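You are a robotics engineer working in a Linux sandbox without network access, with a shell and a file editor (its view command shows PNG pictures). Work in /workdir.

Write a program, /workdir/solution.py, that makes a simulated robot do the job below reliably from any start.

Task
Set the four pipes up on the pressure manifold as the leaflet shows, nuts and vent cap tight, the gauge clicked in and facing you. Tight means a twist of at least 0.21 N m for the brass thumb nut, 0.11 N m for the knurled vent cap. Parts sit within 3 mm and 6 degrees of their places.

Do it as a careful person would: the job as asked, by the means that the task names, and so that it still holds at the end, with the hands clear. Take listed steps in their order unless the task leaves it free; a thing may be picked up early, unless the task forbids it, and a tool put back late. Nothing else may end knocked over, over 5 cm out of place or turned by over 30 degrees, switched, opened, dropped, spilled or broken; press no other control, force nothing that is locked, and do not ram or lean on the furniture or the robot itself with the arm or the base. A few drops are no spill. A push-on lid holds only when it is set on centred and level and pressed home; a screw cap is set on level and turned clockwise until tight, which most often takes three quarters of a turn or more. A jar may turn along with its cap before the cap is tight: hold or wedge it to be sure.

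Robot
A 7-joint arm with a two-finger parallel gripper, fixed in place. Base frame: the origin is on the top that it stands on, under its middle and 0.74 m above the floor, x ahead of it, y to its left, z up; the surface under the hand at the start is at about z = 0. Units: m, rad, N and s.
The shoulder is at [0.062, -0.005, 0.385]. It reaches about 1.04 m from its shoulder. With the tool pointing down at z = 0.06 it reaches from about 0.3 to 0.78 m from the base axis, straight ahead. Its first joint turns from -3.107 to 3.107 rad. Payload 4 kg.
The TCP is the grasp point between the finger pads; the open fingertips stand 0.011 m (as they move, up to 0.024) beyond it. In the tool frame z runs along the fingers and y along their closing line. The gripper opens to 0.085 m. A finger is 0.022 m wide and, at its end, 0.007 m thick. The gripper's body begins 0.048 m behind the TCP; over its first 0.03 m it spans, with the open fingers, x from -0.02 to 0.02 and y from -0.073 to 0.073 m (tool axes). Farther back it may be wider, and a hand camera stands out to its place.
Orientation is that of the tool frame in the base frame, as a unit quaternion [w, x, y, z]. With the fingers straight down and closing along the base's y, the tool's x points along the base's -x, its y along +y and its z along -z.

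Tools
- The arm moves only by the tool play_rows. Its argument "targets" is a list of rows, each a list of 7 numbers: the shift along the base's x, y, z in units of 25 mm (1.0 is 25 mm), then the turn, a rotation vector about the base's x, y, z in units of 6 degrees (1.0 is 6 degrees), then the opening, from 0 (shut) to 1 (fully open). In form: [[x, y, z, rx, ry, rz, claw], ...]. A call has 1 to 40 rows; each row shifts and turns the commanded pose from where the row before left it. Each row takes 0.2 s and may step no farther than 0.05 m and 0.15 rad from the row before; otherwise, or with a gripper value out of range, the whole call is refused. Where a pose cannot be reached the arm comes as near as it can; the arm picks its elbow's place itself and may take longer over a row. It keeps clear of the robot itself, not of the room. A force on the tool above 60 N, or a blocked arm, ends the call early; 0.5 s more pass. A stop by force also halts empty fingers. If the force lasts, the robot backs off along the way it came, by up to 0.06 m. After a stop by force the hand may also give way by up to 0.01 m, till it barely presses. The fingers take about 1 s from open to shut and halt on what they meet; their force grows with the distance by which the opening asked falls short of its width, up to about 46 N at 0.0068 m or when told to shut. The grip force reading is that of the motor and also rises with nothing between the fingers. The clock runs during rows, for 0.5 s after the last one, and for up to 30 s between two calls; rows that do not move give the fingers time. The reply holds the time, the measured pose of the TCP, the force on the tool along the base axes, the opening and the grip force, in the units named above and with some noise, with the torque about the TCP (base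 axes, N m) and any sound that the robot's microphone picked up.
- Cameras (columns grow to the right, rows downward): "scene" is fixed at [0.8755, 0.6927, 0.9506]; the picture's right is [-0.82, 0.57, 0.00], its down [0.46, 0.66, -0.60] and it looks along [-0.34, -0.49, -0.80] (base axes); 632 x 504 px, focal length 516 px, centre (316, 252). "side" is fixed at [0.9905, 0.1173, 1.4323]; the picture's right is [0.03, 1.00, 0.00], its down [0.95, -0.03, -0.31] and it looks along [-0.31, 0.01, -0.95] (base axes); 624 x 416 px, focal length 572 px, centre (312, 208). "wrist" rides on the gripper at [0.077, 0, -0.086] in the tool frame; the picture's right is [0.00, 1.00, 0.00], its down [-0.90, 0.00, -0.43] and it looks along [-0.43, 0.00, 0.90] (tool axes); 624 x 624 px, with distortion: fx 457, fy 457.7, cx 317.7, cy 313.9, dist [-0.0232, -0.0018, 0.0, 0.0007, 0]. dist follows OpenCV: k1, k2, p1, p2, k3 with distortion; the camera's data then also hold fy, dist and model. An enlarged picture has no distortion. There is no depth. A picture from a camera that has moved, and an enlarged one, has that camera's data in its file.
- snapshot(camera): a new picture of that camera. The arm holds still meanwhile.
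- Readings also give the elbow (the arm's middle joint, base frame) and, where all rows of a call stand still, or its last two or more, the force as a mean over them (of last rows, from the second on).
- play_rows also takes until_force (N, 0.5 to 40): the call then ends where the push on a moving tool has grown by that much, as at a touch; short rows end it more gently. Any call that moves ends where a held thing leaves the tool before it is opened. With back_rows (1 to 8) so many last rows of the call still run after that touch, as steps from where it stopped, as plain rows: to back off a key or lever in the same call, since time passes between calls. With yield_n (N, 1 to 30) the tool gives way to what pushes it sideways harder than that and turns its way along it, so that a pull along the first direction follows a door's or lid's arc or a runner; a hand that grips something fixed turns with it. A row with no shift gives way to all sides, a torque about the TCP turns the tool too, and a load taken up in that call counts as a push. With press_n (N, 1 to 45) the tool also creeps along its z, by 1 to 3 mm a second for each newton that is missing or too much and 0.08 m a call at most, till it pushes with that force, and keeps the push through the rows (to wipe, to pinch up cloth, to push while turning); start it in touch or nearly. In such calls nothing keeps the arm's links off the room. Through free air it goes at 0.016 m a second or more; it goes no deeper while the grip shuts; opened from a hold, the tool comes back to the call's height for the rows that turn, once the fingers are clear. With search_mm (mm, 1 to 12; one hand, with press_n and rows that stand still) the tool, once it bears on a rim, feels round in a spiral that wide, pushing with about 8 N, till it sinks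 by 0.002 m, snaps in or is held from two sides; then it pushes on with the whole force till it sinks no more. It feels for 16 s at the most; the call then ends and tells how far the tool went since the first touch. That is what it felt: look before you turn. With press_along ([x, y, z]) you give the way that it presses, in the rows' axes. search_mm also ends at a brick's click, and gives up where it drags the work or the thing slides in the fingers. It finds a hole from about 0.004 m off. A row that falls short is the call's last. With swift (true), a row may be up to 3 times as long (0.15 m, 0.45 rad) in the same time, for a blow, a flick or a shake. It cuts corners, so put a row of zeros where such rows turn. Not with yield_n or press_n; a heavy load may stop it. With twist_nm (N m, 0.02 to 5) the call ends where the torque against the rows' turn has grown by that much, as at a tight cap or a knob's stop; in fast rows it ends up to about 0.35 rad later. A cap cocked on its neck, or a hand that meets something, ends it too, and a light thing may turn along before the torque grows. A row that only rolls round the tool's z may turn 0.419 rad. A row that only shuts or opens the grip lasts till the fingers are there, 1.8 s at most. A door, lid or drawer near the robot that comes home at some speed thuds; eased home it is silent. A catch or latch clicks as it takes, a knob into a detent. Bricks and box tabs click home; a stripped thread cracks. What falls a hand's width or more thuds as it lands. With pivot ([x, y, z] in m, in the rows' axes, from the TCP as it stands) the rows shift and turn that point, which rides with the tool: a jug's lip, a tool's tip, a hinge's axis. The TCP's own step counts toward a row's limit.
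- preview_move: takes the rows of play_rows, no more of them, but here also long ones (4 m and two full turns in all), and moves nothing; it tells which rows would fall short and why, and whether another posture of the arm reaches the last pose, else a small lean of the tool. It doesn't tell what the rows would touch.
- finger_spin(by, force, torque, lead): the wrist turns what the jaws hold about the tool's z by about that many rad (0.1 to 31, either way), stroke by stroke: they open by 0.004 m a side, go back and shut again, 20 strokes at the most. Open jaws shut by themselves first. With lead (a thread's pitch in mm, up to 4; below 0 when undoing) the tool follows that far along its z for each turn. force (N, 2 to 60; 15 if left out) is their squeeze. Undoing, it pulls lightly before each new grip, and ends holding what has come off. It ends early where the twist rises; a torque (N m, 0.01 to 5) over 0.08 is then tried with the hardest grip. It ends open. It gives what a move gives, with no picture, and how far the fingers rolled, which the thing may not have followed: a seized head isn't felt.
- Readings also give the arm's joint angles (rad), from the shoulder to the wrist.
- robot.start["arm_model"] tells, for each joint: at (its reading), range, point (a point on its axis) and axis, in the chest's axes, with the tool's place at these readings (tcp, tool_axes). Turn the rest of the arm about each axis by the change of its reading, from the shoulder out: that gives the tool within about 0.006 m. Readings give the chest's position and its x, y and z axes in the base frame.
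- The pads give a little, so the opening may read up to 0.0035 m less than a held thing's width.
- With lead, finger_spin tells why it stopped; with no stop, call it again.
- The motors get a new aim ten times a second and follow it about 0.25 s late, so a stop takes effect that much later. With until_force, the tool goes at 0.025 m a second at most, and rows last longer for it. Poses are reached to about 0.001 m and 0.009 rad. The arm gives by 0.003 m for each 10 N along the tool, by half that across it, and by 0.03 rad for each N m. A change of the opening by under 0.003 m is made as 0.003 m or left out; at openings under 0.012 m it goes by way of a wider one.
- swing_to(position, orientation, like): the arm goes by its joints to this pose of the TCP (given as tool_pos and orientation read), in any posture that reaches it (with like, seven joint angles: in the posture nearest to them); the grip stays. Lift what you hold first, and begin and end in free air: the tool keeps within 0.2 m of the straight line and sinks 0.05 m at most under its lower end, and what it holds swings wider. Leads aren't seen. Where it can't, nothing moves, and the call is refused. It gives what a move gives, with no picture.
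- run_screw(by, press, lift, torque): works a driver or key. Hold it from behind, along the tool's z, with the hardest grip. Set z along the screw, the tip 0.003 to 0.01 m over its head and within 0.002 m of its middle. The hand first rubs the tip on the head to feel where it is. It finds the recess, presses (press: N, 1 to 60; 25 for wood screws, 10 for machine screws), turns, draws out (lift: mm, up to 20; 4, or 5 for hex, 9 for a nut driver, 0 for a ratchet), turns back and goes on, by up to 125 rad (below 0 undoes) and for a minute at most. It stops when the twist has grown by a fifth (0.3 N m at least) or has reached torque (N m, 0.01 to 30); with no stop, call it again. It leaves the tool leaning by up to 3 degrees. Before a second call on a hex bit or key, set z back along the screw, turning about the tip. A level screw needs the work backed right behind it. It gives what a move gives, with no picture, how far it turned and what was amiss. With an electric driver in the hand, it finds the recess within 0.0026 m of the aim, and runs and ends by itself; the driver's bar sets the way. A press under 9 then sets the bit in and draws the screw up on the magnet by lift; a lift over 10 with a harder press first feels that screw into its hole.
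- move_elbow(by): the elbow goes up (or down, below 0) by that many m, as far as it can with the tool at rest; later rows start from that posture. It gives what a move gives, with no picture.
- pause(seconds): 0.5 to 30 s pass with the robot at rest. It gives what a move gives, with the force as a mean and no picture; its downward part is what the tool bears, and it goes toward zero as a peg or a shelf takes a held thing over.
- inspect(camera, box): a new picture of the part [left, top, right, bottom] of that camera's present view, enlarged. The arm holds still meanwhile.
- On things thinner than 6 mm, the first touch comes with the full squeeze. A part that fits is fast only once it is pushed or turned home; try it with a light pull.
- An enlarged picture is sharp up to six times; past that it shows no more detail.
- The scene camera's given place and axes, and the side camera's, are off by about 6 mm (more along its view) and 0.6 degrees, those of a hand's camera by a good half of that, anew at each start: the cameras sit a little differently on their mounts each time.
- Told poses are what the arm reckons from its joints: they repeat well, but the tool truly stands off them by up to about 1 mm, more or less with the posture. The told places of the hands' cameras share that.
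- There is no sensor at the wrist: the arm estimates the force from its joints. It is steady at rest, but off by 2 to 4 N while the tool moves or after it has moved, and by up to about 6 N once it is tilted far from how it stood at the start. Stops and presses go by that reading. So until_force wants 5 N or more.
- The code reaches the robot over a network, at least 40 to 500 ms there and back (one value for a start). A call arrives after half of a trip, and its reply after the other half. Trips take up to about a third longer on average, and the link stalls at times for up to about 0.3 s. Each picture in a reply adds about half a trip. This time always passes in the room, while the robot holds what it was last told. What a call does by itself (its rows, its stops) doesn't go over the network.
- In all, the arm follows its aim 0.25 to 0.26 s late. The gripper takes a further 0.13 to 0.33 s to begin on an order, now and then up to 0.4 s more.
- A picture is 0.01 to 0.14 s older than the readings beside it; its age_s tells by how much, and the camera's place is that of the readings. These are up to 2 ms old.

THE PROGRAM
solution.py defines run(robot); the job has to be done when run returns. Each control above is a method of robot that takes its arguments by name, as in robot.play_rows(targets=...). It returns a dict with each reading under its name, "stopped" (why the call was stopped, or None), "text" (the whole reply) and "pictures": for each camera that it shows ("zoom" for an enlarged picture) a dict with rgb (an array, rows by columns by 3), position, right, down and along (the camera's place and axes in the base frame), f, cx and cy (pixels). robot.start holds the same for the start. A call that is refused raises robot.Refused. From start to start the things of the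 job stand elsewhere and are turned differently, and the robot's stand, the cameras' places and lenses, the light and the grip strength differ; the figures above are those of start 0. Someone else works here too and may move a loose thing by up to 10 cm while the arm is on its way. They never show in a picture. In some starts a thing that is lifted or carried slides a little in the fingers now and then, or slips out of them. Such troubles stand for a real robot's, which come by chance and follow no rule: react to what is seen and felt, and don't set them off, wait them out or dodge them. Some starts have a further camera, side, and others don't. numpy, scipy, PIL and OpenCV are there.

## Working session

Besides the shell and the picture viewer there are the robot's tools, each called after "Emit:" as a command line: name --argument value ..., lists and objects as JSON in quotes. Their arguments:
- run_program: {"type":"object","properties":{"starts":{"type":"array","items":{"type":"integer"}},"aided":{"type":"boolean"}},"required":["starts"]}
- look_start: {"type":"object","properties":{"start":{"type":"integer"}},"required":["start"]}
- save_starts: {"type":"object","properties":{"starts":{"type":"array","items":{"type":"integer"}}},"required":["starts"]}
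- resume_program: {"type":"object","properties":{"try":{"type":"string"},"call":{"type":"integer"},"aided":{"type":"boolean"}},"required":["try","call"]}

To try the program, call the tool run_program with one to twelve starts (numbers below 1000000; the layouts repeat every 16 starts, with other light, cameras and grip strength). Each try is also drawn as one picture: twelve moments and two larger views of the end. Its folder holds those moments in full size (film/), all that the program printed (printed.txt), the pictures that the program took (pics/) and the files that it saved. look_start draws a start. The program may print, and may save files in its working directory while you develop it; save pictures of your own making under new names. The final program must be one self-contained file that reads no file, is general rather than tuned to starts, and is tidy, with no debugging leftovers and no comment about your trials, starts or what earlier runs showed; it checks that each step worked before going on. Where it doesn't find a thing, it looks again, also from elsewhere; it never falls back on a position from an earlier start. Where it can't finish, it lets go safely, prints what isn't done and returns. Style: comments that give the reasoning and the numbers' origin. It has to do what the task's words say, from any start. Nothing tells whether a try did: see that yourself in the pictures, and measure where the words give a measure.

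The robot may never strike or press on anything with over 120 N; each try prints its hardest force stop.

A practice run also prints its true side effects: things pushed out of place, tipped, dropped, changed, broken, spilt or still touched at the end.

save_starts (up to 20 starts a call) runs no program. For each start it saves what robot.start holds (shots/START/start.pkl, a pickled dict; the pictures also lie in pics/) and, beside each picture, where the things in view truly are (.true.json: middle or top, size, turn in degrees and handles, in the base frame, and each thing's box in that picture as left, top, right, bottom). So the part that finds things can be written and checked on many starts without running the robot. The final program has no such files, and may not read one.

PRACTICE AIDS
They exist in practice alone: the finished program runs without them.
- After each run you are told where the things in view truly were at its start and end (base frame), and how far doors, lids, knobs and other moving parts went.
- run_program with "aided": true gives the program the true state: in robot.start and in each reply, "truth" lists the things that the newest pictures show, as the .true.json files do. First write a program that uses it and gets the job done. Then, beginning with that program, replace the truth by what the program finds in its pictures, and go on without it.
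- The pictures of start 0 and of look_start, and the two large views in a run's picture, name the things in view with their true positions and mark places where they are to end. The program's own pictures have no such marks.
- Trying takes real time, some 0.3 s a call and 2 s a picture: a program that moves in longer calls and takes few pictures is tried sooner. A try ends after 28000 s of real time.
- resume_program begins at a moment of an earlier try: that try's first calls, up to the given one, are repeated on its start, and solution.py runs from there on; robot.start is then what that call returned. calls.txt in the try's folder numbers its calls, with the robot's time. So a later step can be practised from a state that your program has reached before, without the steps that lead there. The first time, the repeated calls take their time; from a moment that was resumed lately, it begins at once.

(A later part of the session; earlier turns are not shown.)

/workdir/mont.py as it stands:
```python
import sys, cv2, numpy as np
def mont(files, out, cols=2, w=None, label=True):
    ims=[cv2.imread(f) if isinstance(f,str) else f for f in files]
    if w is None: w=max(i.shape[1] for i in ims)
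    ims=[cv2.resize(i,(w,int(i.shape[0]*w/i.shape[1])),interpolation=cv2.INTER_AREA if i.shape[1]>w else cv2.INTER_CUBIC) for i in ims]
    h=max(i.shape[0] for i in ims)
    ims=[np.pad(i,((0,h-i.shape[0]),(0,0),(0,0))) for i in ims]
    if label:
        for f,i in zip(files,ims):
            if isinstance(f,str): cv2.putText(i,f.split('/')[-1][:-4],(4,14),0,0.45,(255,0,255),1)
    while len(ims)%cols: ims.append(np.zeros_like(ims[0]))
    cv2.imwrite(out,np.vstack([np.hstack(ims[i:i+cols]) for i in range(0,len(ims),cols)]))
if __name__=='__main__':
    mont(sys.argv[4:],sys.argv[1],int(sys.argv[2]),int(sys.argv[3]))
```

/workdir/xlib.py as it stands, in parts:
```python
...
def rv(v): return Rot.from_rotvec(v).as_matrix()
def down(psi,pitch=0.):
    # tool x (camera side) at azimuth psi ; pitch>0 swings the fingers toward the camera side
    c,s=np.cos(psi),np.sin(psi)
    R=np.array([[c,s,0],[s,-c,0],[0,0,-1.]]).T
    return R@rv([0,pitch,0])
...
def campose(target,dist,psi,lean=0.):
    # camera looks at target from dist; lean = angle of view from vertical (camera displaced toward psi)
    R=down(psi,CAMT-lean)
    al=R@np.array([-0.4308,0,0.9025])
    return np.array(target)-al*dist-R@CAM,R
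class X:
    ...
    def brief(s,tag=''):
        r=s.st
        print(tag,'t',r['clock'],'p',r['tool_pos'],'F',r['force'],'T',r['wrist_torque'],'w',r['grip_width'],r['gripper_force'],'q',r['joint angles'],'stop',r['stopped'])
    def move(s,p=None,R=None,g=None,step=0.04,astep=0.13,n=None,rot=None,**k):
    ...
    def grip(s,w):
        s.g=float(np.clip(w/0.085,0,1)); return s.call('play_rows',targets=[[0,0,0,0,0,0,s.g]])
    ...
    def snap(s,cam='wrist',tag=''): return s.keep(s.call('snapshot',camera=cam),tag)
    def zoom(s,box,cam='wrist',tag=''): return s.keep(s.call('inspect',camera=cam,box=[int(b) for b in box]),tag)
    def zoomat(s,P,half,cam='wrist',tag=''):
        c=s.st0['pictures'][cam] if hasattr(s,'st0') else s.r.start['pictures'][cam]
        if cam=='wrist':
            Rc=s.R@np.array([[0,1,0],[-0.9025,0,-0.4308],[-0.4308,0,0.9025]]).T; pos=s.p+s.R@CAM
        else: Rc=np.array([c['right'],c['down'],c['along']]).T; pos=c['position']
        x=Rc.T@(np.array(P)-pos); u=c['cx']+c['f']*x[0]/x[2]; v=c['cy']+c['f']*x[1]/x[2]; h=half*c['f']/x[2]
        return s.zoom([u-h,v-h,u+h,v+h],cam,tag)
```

View /workdir/dbg/a.png

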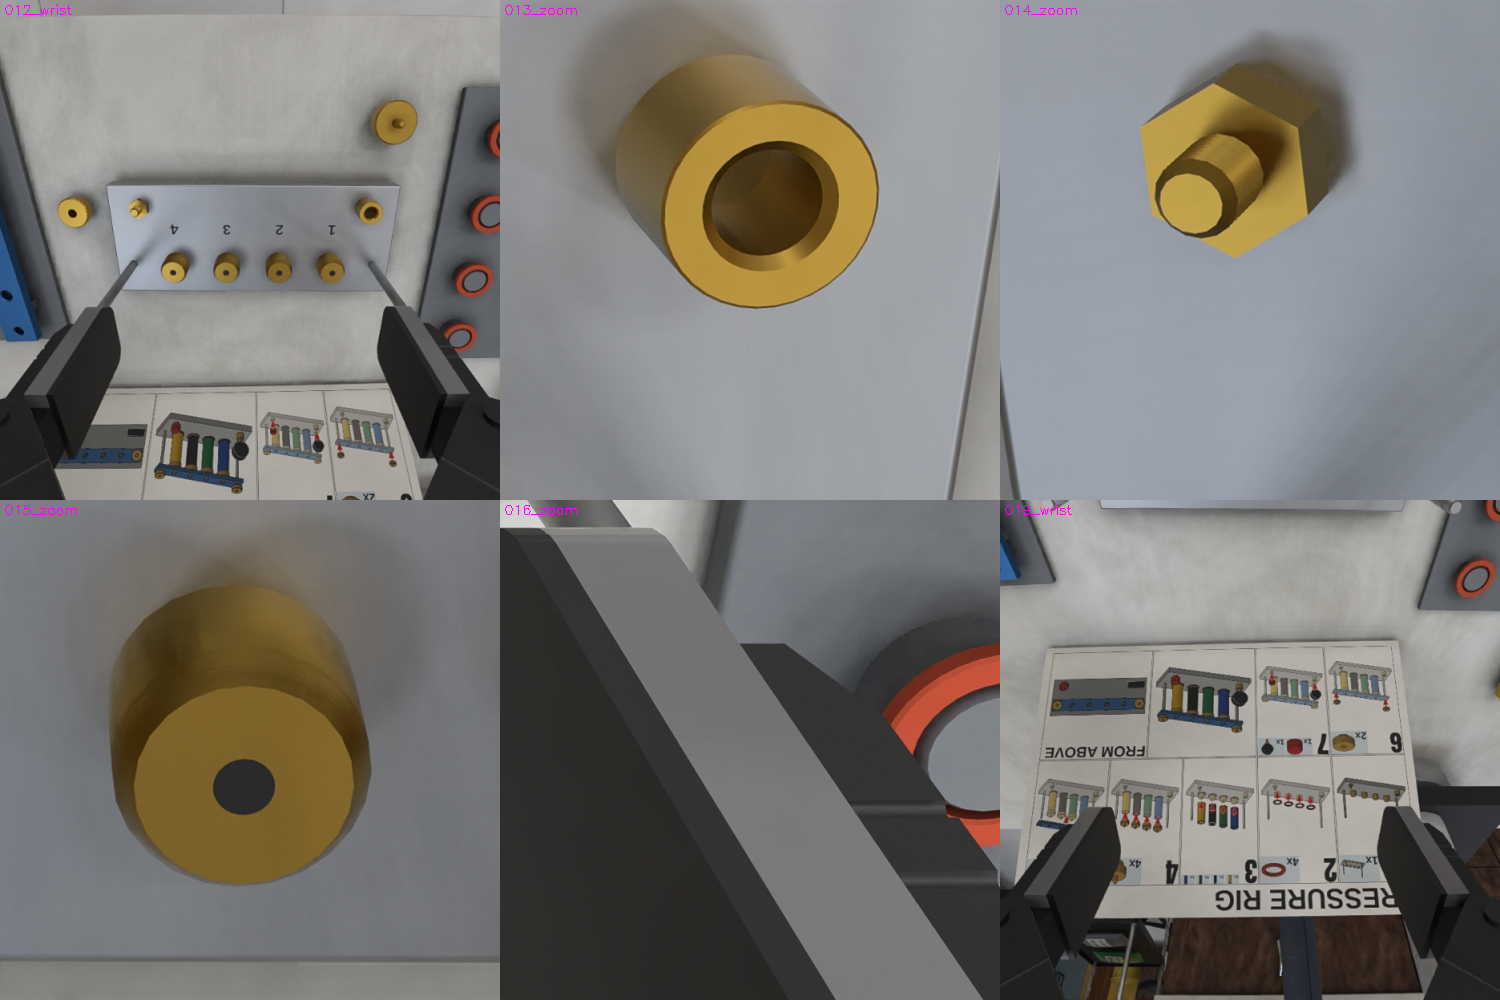

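View /workdir/dbg/b.png

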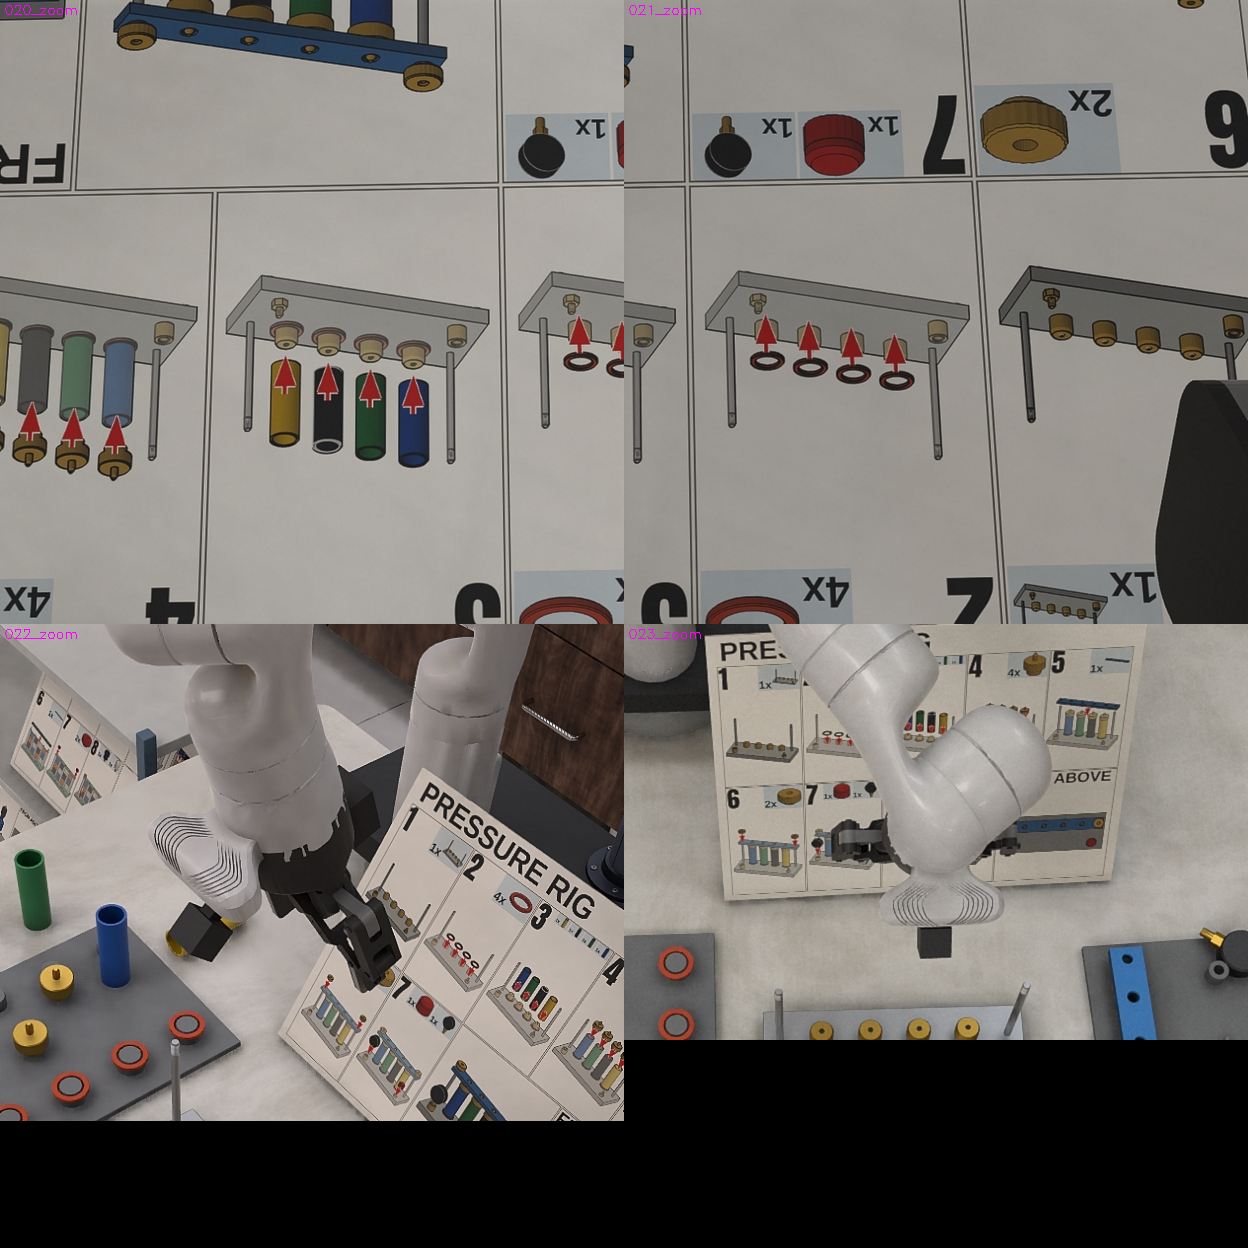

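```bash
cd /workdir; cat > solution.py <<'E'
import sys; sys.path.insert(0,'/workdir')
from xlib import *
def run(robot):
    x=X(robot); t0=time.time()
    x.move([0.5,-0.07,0.38]); x.move(rot=[0,0,np.pi])
    M=np.array([0.485,0.24,0.04])
    def go(t,d,psi,lean):
        p,R=campose(t,d,psi,lean); x.move(p,R); 
        print(np.round(x.p-p,4), x.st['joint angles'])
    for psi,lean,d in ((0,0,0.42),(0,0.6,0.42),(0.9,0.4,0.42),(1.8,0.3,0.42),(2.6,0.3,0.5),(1.2,0.0,0.5),(0,0.3,0.35),(-1,0.4,0.42),(-1.9,0.3,0.42),(-1.2,0.5,0.5)):
        go(M,d,psi,lean); x.zoomat(M,0.13,tag='cal')
    objs=dict(socket=[0.537,0.128,0.03],vent=[0.537,0.345,0.03],port=[0.485,0.215,0.03],stud=[0.485,0.122,0.14],nut=[0.534,0.412,0.008],stopper=[0.616,0.118,0.02],stopper2=[0.535,-0.06,0.028],gasket=[0.535,0.015,0.02],
      cap=[0.545,0.60,0.02],gauge=[0.40,0.60,0.02],yoke=[0.41,0.49,0.025],pipe=[0.41,-0.096,0.053])
    sz=dict(gauge=0.06,pipe=0.055,cap=0.035,yoke=0.04)
    for t,psi,lean,d,names in (([0.5,0.5,0.02],-1.57,0.95,0.52,('nut','cap','gauge','yoke','vent','stud')),([0.5,0.55,0.02],0,0.1,0.42,('nut','cap','gauge','yoke')),
          ([0.52,0.1,0.02],0.0,0.1,0.42,('socket','stopper','stopper2','gasket','port','vent')),([0.5,0.1,0.02],0.8,0.95,0.5,('socket','stopper','stopper2','gasket','port','pipe'))):
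        go(t,d,psi,lean); x.snap(tag='all')
        for n in names: x.zoomat(objs[n],sz.get(n,0.028),tag=n)
    go([0.25,0.24,0.12],0.40,0,0.8)
    x.zoom([60,190,200,330],tag='leaf');x.zoom([190,190,330,330],tag='leaf');x.zoom([300,190,440,330],tag='leaf')
    # hand seen from the side camera
    x.move([0.55,0.1,0.45],down(0))
    x.move([0.7,0.1,0.55],down(0,1.2))
    for w in (0.085,0.04,0.0):
        x.grip(w); x.brief(); x.zoomat(x.p-x.R[:,2]*0.08,0.14,'side',tag='hand'); x.snap(tag='fingers')
    x.move(rot=x.R[:,2]*np.pi/2); x.brief();  x.zoomat(x.p-x.R[:,2]*0.08,0.14,'side',tag='hand')
    print(time.time()-t0)
E
```

```text
(no output)
```

Emit:
run_program --starts '[0]'

```text
start 0: the program crashed; ended at 35 s after 30 calls; force stops 0; side effects: none; picture: runs/004_start0/film.png
truly, at the start (base frame, m): pressure manifold middle [0.507, 0.24, 0.077], turned 90.0 degrees; flat gasket middle [0.605, 0.015, 0.022], turned 90.0 degrees; blue test pipe middle [0.41, -0.096, 0.053], turned 16.0 degrees; brass stopper middle [0.648, -0.236, 0.02], turned 160.0 degrees; flat gasket middle [0.535, 0.015, 0.022], turned 90.0 degrees; green test pipe middle [0.429, -0.226, 0.045], turned 55.0 degrees; brass stopper middle [0.535, -0.06, 0.028], turned 90.0 degrees; flat gasket middle [0.465, 0.015, 0.022], turned 90.0 degrees; black test pipe middle [0.514, -0.256, 0.045], turned 76.0 degrees; brass stopper middle [0.473, -0.11, 0.028], turned 39.0 degrees; flat gasket middle [0.395, 0.015, 0.022], turned 90.0 degrees; yellow test pipe middle [0.289, -0.096, 0.015], turned 92.0 degrees; brass stopper middle [0.616, 0.118, 0.02], turned -135.0 degrees; clamp yoke middle [0.526, 0.494, 0.025], turned -178.0 degrees; brass thumb nut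 middle [0.534, 0.412, 0.008], turned -18.0 degrees; brass thumb nut middle [0.53, 0.545, 0.016], turned -176.0 degrees
truly, at the end (base frame, m): pressure manifold middle [0.507, 0.24, 0.077], turned 90.0 degrees; flat gasket middle [0.605, 0.015, 0.022], turned 90.0 degrees; blue test pipe middle [0.41, -0.096, 0.053], turned 16.0 degrees; brass stopper middle [0.648, -0.236, 0.02], turned 160.0 degrees; flat gasket middle [0.535, 0.015, 0.022], turned 90.0 degrees; green test pipe middle [0.429, -0.226, 0.045], turned 55.0 degrees; brass stopper middle [0.535, -0.06, 0.028], turned 90.0 degrees; flat gasket middle [0.465, 0.015, 0.022], turned 90.0 degrees; black test pipe middle [0.514, -0.256, 0.045], turned 76.0 degrees; brass stopper middle [0.473, -0.11, 0.028], turned 39.0 degrees; flat gasket middle [0.395, 0.015, 0.022], turned 90.0 degrees; yellow test pipe middle [0.289, -0.096, 0.015], turned 92.0 degrees; brass stopper middle [0.616, 0.118, 0.02], turned -135.0 degrees; clamp yoke middle [0.526, 0.494, 0.025], turned -178.0 degrees; brass thumb nut middle [0.534, 0.412, 0.008], turned -18.0 degrees; brass thumb nut middle [0.53, 0.545, 0.016], turned -176.0 degrees
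[ 0.0004 -0.0005  0.0006] [0.787, 0.206, 0.058, 1.925, 0.429, 0.717, -1.021]
[-0.0002  0.0011 -0.0003] [0.347, 0.981, -0.086, 0.592, 0.012, 1.707, -0.398]
[ 0.0002 -0.0002  0.0003] [0.426, 0.668, -0.278, 1.148, 0.171, 1.302, 0.218]
[ 0.0006 -0.0003 -0.0005] [0.202, 0.557, -0.571, 1.408, 0.176, 1.192, 1.047]
[ 0.0001 -0.     -0.    ] [0.108, 0.506, -0.808, 1.307, 0.211, 1.501, 1.73]
[ 0.0008 -0.0001  0.0005] [-0.243, 0.22, -0.581, 1.674, -0.258, 1.007, 0.995]
[-0.0005 -0.0001 -0.0007] [0.445, 0.539, -0.11, 1.58, 0.168, 0.906, -0.634]
[ 0.0002 -0.0001  0.0002] [0.442, 0.501, 0.136, 1.419, -0.023, 1.213, -1.318]
[-0.0004 -0.0001 -0.0007] [0.723, 0.454, 0.353, 1.503, -0.045, 1.302, -2.278]
[ 0.0005 -0.0002 -0.0005] [0.279, 0.454, 0.208, 1.307, -0.147, 1.401, -1.26]
[ 0.0001 -0.0008  0.0008] [0.143, 0.494, 0.093, 1.761, -0.675, 0.979, -1.222]
Traceback (most recent call last):
  File "solution.py", line 18, in run
    for n in names: x.zoomat(objs[n],sz.get(n,0.028),tag=n)
                    ~~~~~~~~^^^^^^^^^^^^^^^^^^^^^^^^^^^^^^^
  File "/workdir/xlib.py", line 62, in zoomat
    return s.zoom([u-h,v-h,u+h,v+h],cam,tag)
           ~~~~~~^^^^^^^^^^^^^^^^^^^^^^^^^^^
  File "/workdir/xlib.py", line 55, in zoom
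    def zoom(s,box,cam='wrist',tag=''): return s.keep(s.call('inspect',camera=cam,box=[int(b) for b in box]),tag)
                                                      ~~~~~~^^^^^^^^^^^^^^^^^^^^^^^^^^^^^^^^^^^^^^^^^^^^^^^^
  File "/workdir/xlib.py", line 28, in call
    r=getattr(s.r,name)(**k)
Refused: -163 is not a number from 0 to 624
```

```bash
cd /workdir; python3 - <<'E'
s=open('xlib.py').read()
s=s.replace("        return s.zoom([u-h,v-h,u+h,v+h],cam,tag)","        H,W=c['rgb'].shape[:2]; h=min(h,H/2); u=np.clip(u,h,W-h); v=np.clip(v,h,H-h)\n        return s.zoom([u-h,v-h,u+h,v+h],cam,tag)")
open('xlib.py','w').write(s)
E
```

```text
(no output)
```

Emit:
run_program --starts '[0]' --aided true

```text
start 0: the program ran to its end; ended at 66 s after 69 calls; force stops 0; side effects: none; picture: runs/005_start0/film.png
truly, at the start (base frame, m): pressure manifold middle [0.507, 0.24, 0.077], turned 90.0 degrees; flat gasket middle [0.605, 0.015, 0.022], turned 90.0 degrees; blue test pipe middle [0.41, -0.096, 0.053], turned 16.0 degrees; brass stopper middle [0.648, -0.236, 0.02], turned 160.0 degrees; flat gasket middle [0.535, 0.015, 0.022], turned 90.0 degrees; green test pipe middle [0.429, -0.226, 0.045], turned 55.0 degrees; brass stopper middle [0.535, -0.06, 0.028], turned 90.0 degrees; flat gasket middle [0.465, 0.015, 0.022], turned 90.0 degrees; black test pipe middle [0.514, -0.256, 0.045], turned 76.0 degrees; brass stopper middle [0.473, -0.11, 0.028], turned 39.0 degrees; flat gasket middle [0.395, 0.015, 0.022], turned 90.0 degrees; yellow test pipe middle [0.289, -0.096, 0.015], turned 92.0 degrees; brass stopper middle [0.616, 0.118, 0.02], turned -135.0 degrees; clamp yoke middle [0.526, 0.494, 0.025], turned -178.0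 degrees; brass thumb nut middle [0.534, 0.412, 0.008], turned -18.0 degrees; brass thumb nut middle [0.53, 0.545, 0.016], turned -176.0 degrees
truly, at the end (base frame, m): pressure manifold middle [0.507, 0.24, 0.077], turned 90.0 degrees; flat gasket middle [0.605, 0.015, 0.022], turned 90.0 degrees; blue test pipe middle [0.41, -0.096, 0.053], turned 16.0 degrees; brass stopper middle [0.648, -0.236, 0.02], turned 160.0 degrees; flat gasket middle [0.535, 0.015, 0.022], turned 90.0 degrees; green test pipe middle [0.429, -0.226, 0.045], turned 55.0 degrees; brass stopper middle [0.535, -0.06, 0.028], turned 90.0 degrees; flat gasket middle [0.465, 0.015, 0.022], turned 90.0 degrees; black test pipe middle [0.514, -0.256, 0.045], turned 76.0 degrees; brass stopper middle [0.473, -0.11, 0.028], turned 39.0 degrees; flat gasket middle [0.395, 0.015, 0.022], turned 90.0 degrees; yellow test pipe middle [0.289, -0.096, 0.015], turned 92.0 degrees; brass stopper middle [0.616, 0.118, 0.02], turned -135.0 degrees; clamp yoke middle [0.526, 0.494, 0.025], turned -178.0 degrees; brass thumb nut middle [0.534, 0.412, 0.008], turned -18.0 degrees; brass thumb nut middle [0.53, 0.545, 0.016], turned -176.0 degrees
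[ 0.0004 -0.0007 -0.    ] [0.791, 0.206, 0.059, 1.927, 0.436, 0.716, -1.026]
[-0.0001  0.0006  0.0011] [0.347, 0.99, -0.084, 0.571, 0.01, 1.726, -0.389]
[-0.0003  0.0007 -0.0004] [0.426, 0.668, -0.274, 1.152, 0.164, 1.297, 0.218]
[ 0.0001 -0.0002 -0.0002] [0.204, 0.555, -0.567, 1.41, 0.173, 1.192, 1.049]
[-0.0001 -0.      0.0004] [0.106, 0.501, -0.805, 1.312, 0.206, 1.496, 1.733]
[ 0.0009 -0.0007  0.0003] [-0.241, 0.222, -0.576, 1.67, -0.262, 1.014, 1.002]
[0.0005 0.0005 0.0001] [0.452, 0.543, -0.103, 1.571, 0.164, 0.913, -0.628]
[-0.0003 -0.     -0.0001] [0.442, 0.496, 0.141, 1.428, -0.033, 1.204, -1.311]
[ 0.0003  0.0001 -0.0002] [0.724, 0.461, 0.36, 1.492, -0.049, 1.314, -2.272]
[ 0.0002 -0.0002  0.0007] [0.278, 0.456, 0.213, 1.299, -0.154, 1.414, -1.255]
[ 0.0006 -0.0004 -0.0004] [0.134, 0.494, 0.072, 1.763, -0.661, 0.963, -1.244]
[-0.0006 -0.0005  0.0003] [1.049, 0.906, 0.079, 0.733, 0.236, 1.33, -1.037]
[-0.0007 -0.0011  0.0002] [0.326, 0.244, 0.075, 1.901, 0.103, 0.663, -0.328]
[-0.0614 -0.0681  0.0193] [0.442, 1.237, -0.016, 0.108, 0.122, 2.019, 0.122]
[ 0.0004 -0.0002  0.0001] [0.429, 0.607, -0.051, 1.272, -0.133, 1.58, -0.456]
 t 57.8 p [0.6996, 0.0998, 0.5501] F [-0.4, 0.4, 0.0] T [0.22, 0.15, -0.09] w 0.0851 0.1 q [1.164, 0.312, 1.154, 1.85, 1.016, -0.091, -1.293] stop None
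 t 60.5 p [0.6995, 0.1002, 0.551] F [-0.2, 0.5, -0.1] T [0.24, 0.14, -0.12] w 0.0401 0.1 q [1.161, 0.309, 1.147, 1.848, 1.019, -0.084, -1.293] stop None
 t 62.5 p [0.6995, 0.1002, 0.551] F [-0.2, 0.5, -0.1] T [0.24, 0.14, -0.13] w 0.0 36.5 q [1.161, 0.309, 1.147, 1.848, 1.019, -0.086, -1.293] stop None
 t 66.0 p [0.7, 0.1004, 0.5509] F [-1.1, -0.3, 0.4] T [0.24, 0.02, 0.12] w 0.0 36.7 q [1.07, 0.269, 1.005, 1.843, 0.168, -0.042, -1.99] stop None
71.21654486656189
```

```bash
cd /workdir; python3 - <<'E'
import pickle,cv2
from mont import mont
L=pickle.load(open('runs/005_start0/log.pkl','rb'))
def im(i):
    a=L[i]['pic']['rgb'][:,:,::-1].copy(); cv2.putText(a,f"{i} {L[i]['tag']}",(5,25),0,0.9,(255,0,255),2); return a
print([(i,l['tag']) for i,l in enumerate(L)])
mont([im(i) for i in range(10,22)],'dbg/a.png',4,380)
mont([im(i) for i in range(22,36)],'dbg/b.png',5,300)
E
```

```text
[(0, 'cal'), (1, 'cal'), (2, 'cal'), (3, 'cal'), (4, 'cal'), (5, 'cal'), (6, 'cal'), (7, 'cal'), (8, 'cal'), (9, 'cal'), (10, 'all'), (11, 'nut'), (12, 'cap'), (13, 'gauge'), (14, 'yoke'), (15, 'vent'), (16, 'stud'), (17, 'all'), (18, 'nut'), (19, 'cap'), (20, 'gauge'), (21, 'yoke'), (22, 'all'), (23, 'socket'), (24, 'stopper'), (25, 'stopper2'), (26, 'gasket'), (27, 'port'), (28, 'vent'), (29, 'all'), (30, 'socket'), (31, 'stopper'), (32, 'stopper2'), (33, 'gasket'), (34, 'port'), (35, 'pipe'), (36, 'leaf'), (37, 'leaf'), (38, 'leaf'), (39, 'hand'), (40, 'fingers'), (41, 'hand'), (42, 'fingers'), (43, 'hand'), (44, 'fingers'), (45, 'hand')]
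```

View /workdir/dbg/a.png

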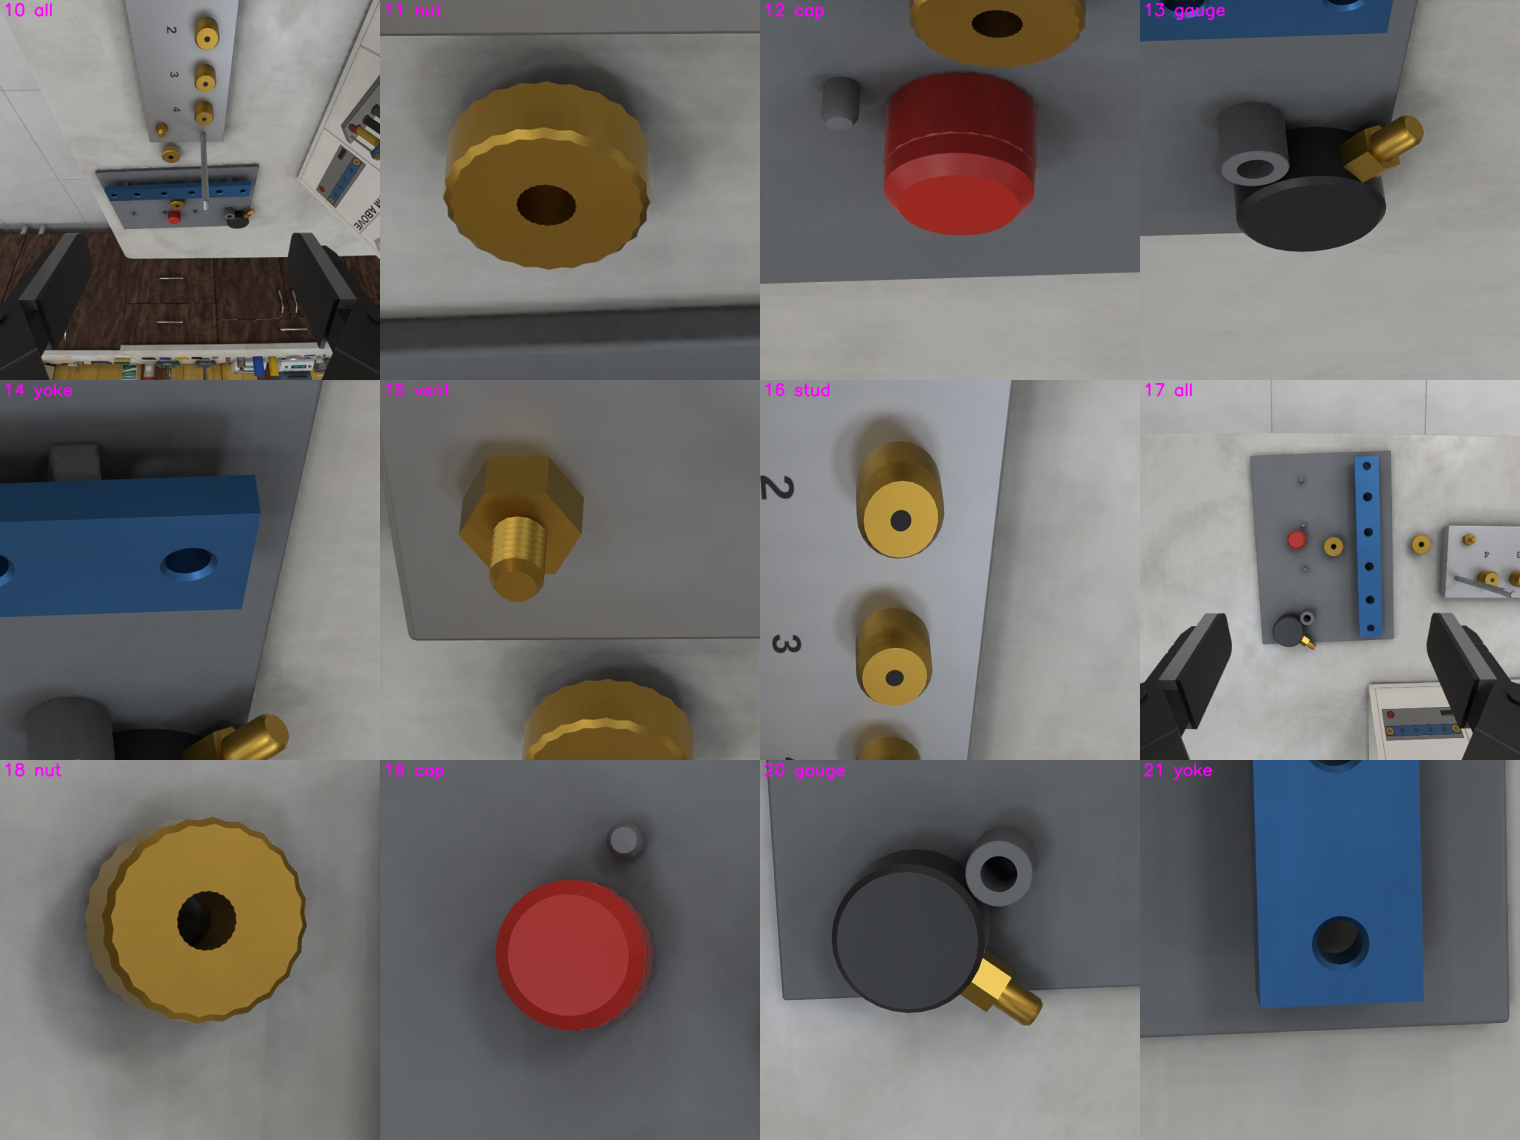

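View /workdir/dbg/b.png

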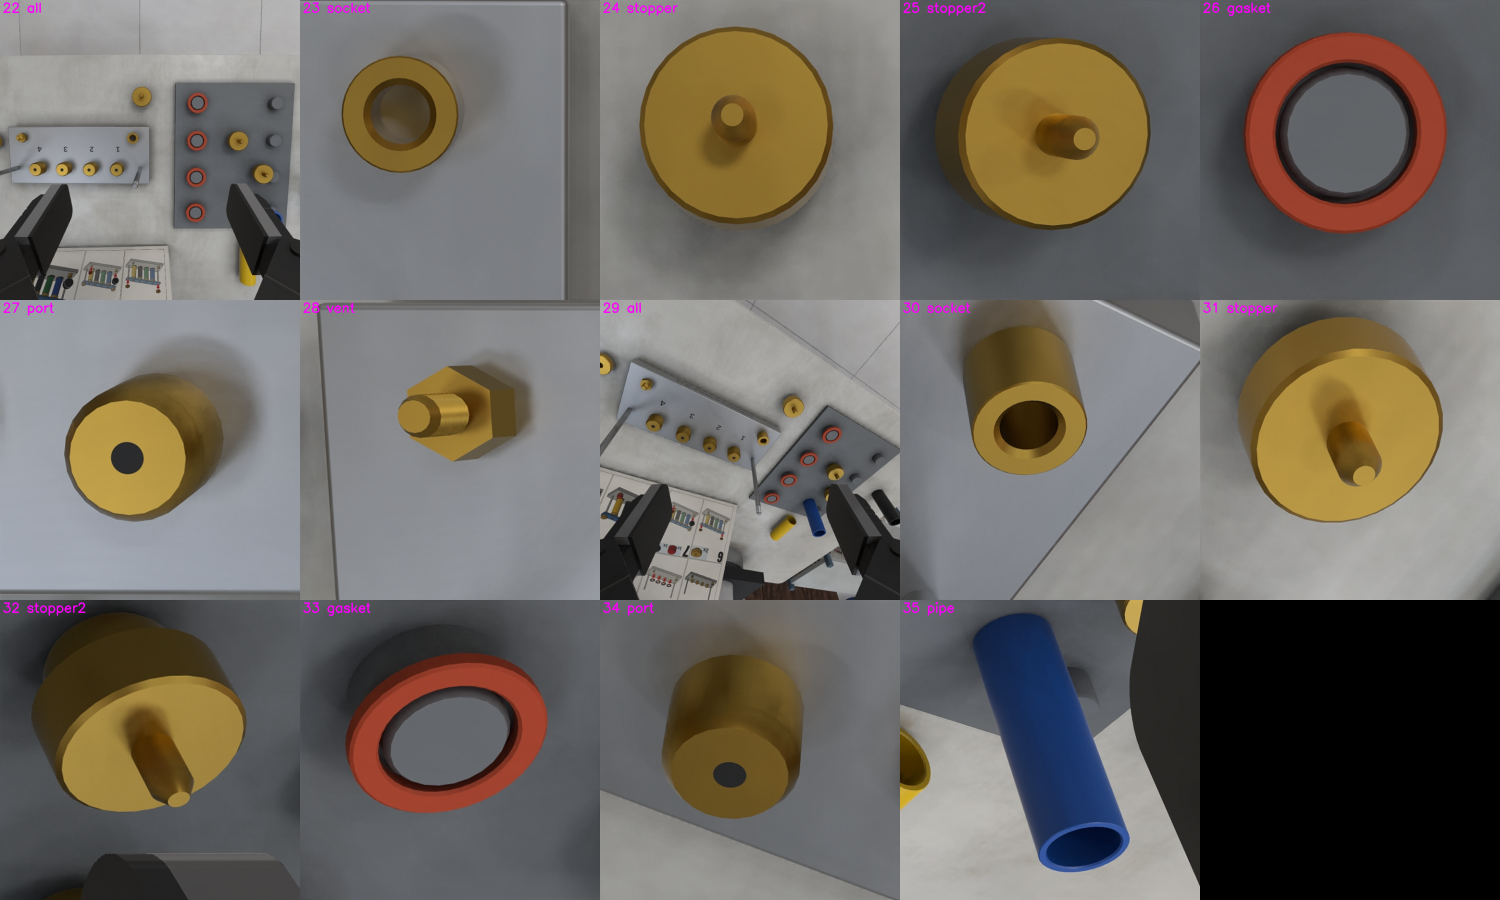

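```bash
cd /workdir; python3 - <<'E'
import pickle,cv2,numpy as np
from mont import mont
from xlib import *
L=pickle.load(open('runs/005_start0/log.pkl','rb'))
def im(i): return L[i]['pic']['rgb'][:,:,::-1].copy()
a=[cv2.rotate(im(i),cv2.ROTATE_180) for i in (36,37,38)]
mont(a,'dbg/a.png',3,500)
out=[]
for i in (39,41,43,45):
    l=L[i];c=l['pic'];Rc=np.array([c['right'],c['down'],c['along']])
    # rectify to tool plane
    ys,zs=np.meshgrid(np.arange(-0.13,0.13,0.0004),np.arange(0.04,-0.22,-0.0004))
    P=np.stack([0*ys,ys,zs],-1) if i<45 else np.stack([ys,0*ys,zs],-1)
    X=(P@l['R'].T+l['p']-c['position'])@Rc.T
    o=cv2.remap(im(i),(c['cx']+c['f']*X[...,0]/X[...,2]).astype('f4'),(c['cy']+c['f']*X[...,1]/X[...,2]).astype('f4'),cv2.INTER_CUBIC)
    o=(255*(o/255.)**0.6).astype('u1')
    for k in range(0,650,50):
        cv2.line(o,(k+25,0),(k+25,650),(0,200,255) if k!=300 else (0,0,255),1); cv2.line(o,(0,k),(650,k),(0,200,255) if k!=100 else (0,0,255),1)
    out.append(o); print(l['R'],c['position'])
mont(out,'dbg/b.png',2,650)
E
```

```text
[[ 0.3599  0.0011  0.933 ]
 [-0.0011 -1.      0.0016]
 [ 0.933  -0.0016 -0.3599]] [0.9905 0.1173 1.4323]
[[ 0.3599 -0.0005  0.933 ]
 [-0.0028 -1.      0.0005]
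 [ 0.933  -0.0028 -0.3599]] [0.9905 0.1173 1.4323]
[[ 0.3599  0.0011  0.933 ]
 [-0.0011 -1.      0.0016]
 [ 0.933  -0.0016 -0.3599]] [0.9905 0.1173 1.4323]
[[-0.0042 -0.3617  0.9323]
 [-0.9999  0.0122  0.0002]
 [-0.0114 -0.9322 -0.3617]] [0.9905 0.1173 1.4323]
```

View /workdir/dbg/a.png

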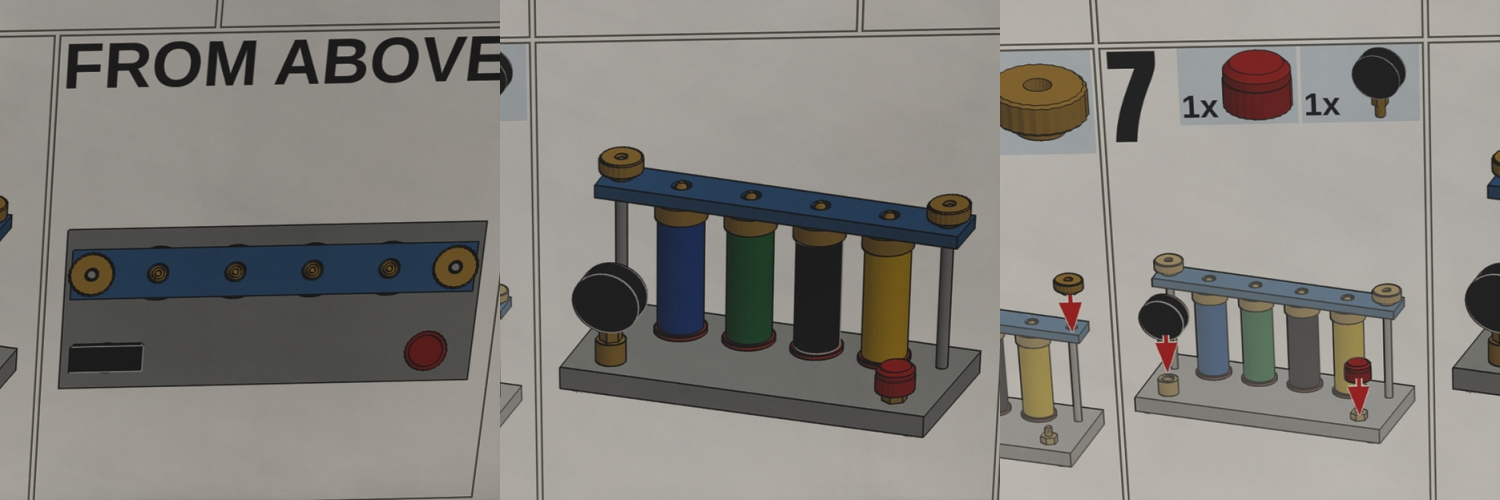

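View /workdir/dbg/b.png

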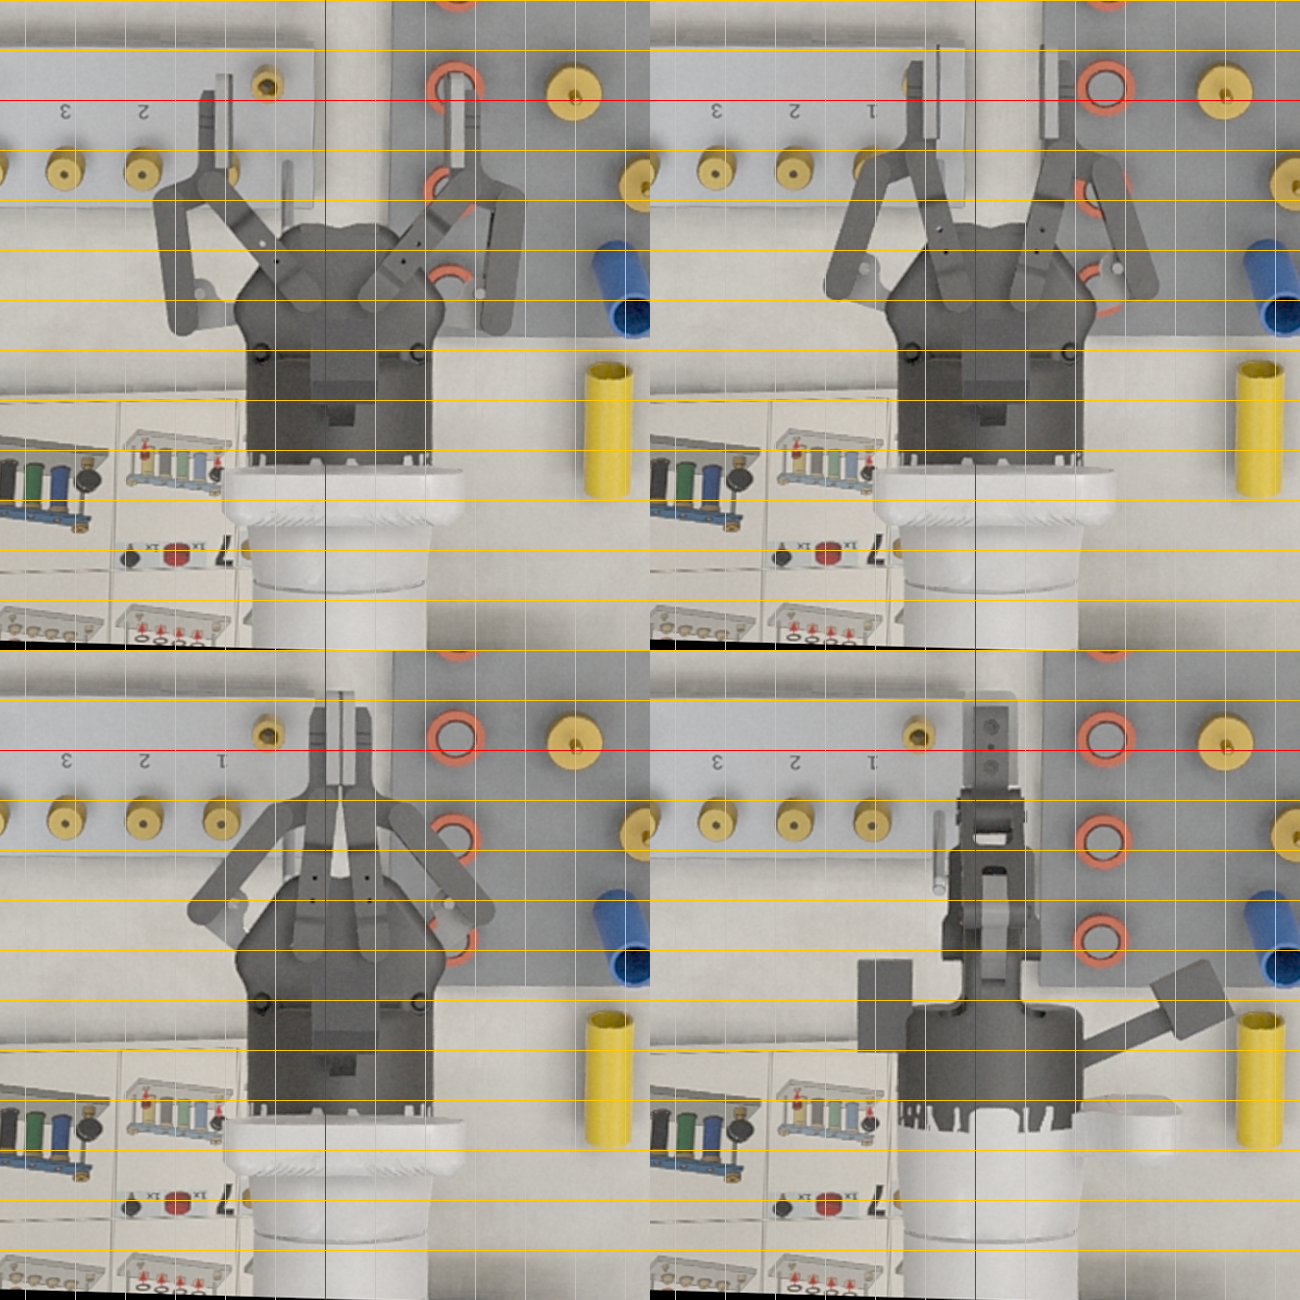

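```bash
cd /workdir
cat > cal0.py <<'E'
import pickle,cv2,numpy as np
from xlib import *
from scipy.optimize import least_squares
L=pickle.load(open('runs/005_start0/log.pkl','rb'))
def cam(l,d=np.zeros(6)):
    c=l['pic'];Rc=np.array([c['right'],c['down'],c['along']]).T
    U,_,V=np.linalg.svd(Rc);Rc=U@V
    return c['position']+Rc@d[:3],Rc@rv(d[3:])
def proj(l,P,d=np.zeros(6)):
    o,Rc=cam(l,d);X=(P-o)@Rc;c=l['pic']
    return np.stack([c['cx']+c['f']*X[...,0]/X[...,2],c['cy']+c['f']*X[...,1]/X[...,2]],-1)
if __name__=='__main__':
  P0=np.array([[0.4825,0.24+k,0.04] for k in(-.075,-.025,.025,.075)])
  obs=[]
  for i,l in enumerate(L[:10]):
    o,Rc=cam(l); print((l['R'].T@(o-l['p'])), Rot.from_matrix(l['R'].T@Rc).as_rotvec(), l['pic']['f'])
    im=l['pic']['rgb'].astype(float); y=im[...,0]-im[...,2]
    m=((y<15)&(im.sum(-1)<220)).astype('u1')
    n,lab,st,ce=cv2.connectedComponentsWithStats(m)
    for k,u in enumerate(proj(l,P0)):
        j=np.argmin(np.linalg.norm(ce-u,axis=1)+1e3*((st[:,4]<60)|(st[:,4]>400)))
        if np.linalg.norm(ce[j]-u)<25:
            mm=cv2.dilate((lab==j).astype('u1'),np.ones((7,7)))>0
            ring=(cv2.dilate(mm.astype('u1'),np.ones((3,3)))>0)&~mm
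            r=im[...,0]; w=np.clip((np.median(r[ring])-r)/(np.median(r[ring])-np.median(r[lab==j])),0,1)*mm
            v,uu=np.indices(w.shape)
            obs.append((i,k,np.array([(w*uu).sum(),(w*v).sum()])/w.sum()))
  for off in(0,0.5):
    def res(x): return np.concatenate([proj(L[i],x[6:].reshape(4,3)[k],x[:6])-u-off for i,k,u in obs])
    r=least_squares(res,np.r_[np.zeros(6),P0.ravel()],x_scale=0.001)
    print(len(obs),r.x[:3]*1e3,np.degrees(r.x[3:6]),'\n',r.x[6:].reshape(4,3),np.sqrt(np.mean(r.fun**2)))
  for (i,k,u),e in zip(obs,r.fun.reshape(-1,2)):
      if k in(0,3):print(i,k,e)
E
python3 cal0.py
```

```text
[ 0.0765 -0.0003 -0.0863] [-0.3512 -0.3485  1.5395] 1002.9
[ 0.0763 -0.0005 -0.086 ] [-0.3505 -0.3448  1.5408] 1002.9
[ 0.077  -0.0001 -0.0863] [-0.3485 -0.3504  1.5407] 1002.9
[ 0.0771 -0.0002 -0.0861] [-0.35   -0.3482  1.5417] 1002.9
[ 0.0772  0.0004 -0.0857] [-0.3486 -0.3509  1.5411] 1195.6
[ 0.0768 -0.0001 -0.0857] [-0.35   -0.3518  1.5409] 1195.6
[ 0.0762 -0.0006 -0.0859] [-0.3479 -0.3479  1.5393] 835.7
[ 0.0762 -0.0002 -0.086 ] [-0.3504 -0.3465  1.5387] 1002.9
[ 0.0767  0.0002 -0.0861] [-0.3499 -0.3482  1.5397] 1002.9
[ 0.0768  0.0004 -0.0857] [-0.3481 -0.3468  1.5432] 1194.0
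40 [1.2646 0.5906 2.8158] [-0.4312  0.2034 -0.1944] 
 [[0.4831 0.1641 0.0399]
 [0.483  0.2143 0.0398]
 [0.4828 0.2644 0.0399]
 [0.4827 0.3145 0.0399]] 0.4325110796672248
40 [1.0642 0.3963 2.7932] [-0.4293  0.2027 -0.2412] 
 [[0.4832 0.1641 0.0399]
 [0.483  0.2143 0.0398]
 [0.4828 0.2644 0.0399]
 [0.4827 0.3145 0.0399]] 0.43269074284694964
0 0 [0.1151 0.5305]
0 3 [0.1108 0.6829]
1 0 [-0.0549 -0.257 ]
1 3 [-0.2952 -0.5319]
2 0 [ 0.2077 -0.3651]
2 3 [0.0859 0.0654]
3 0 [-0.421  -0.2665]
3 3 [-0.1644  0.133 ]
4 0 [-0.2847 -0.22  ]
4 3 [-0.2669 -0.233 ]
5 0 [ 0.6208 -0.4404]
5 3 [ 0.4039 -0.6179]
6 0 [0.6554 0.4277]
6 3 [0.5659 0.1919]
7 0 [-0.3425 -0.4293]
7 3 [-0.6257 -0.4737]
8 0 [-0.2373 -0.1959]
8 3 [-0.4467 -0.149 ]
9 0 [0.0028 0.9052]
9 3 [0.552  1.1427]
```

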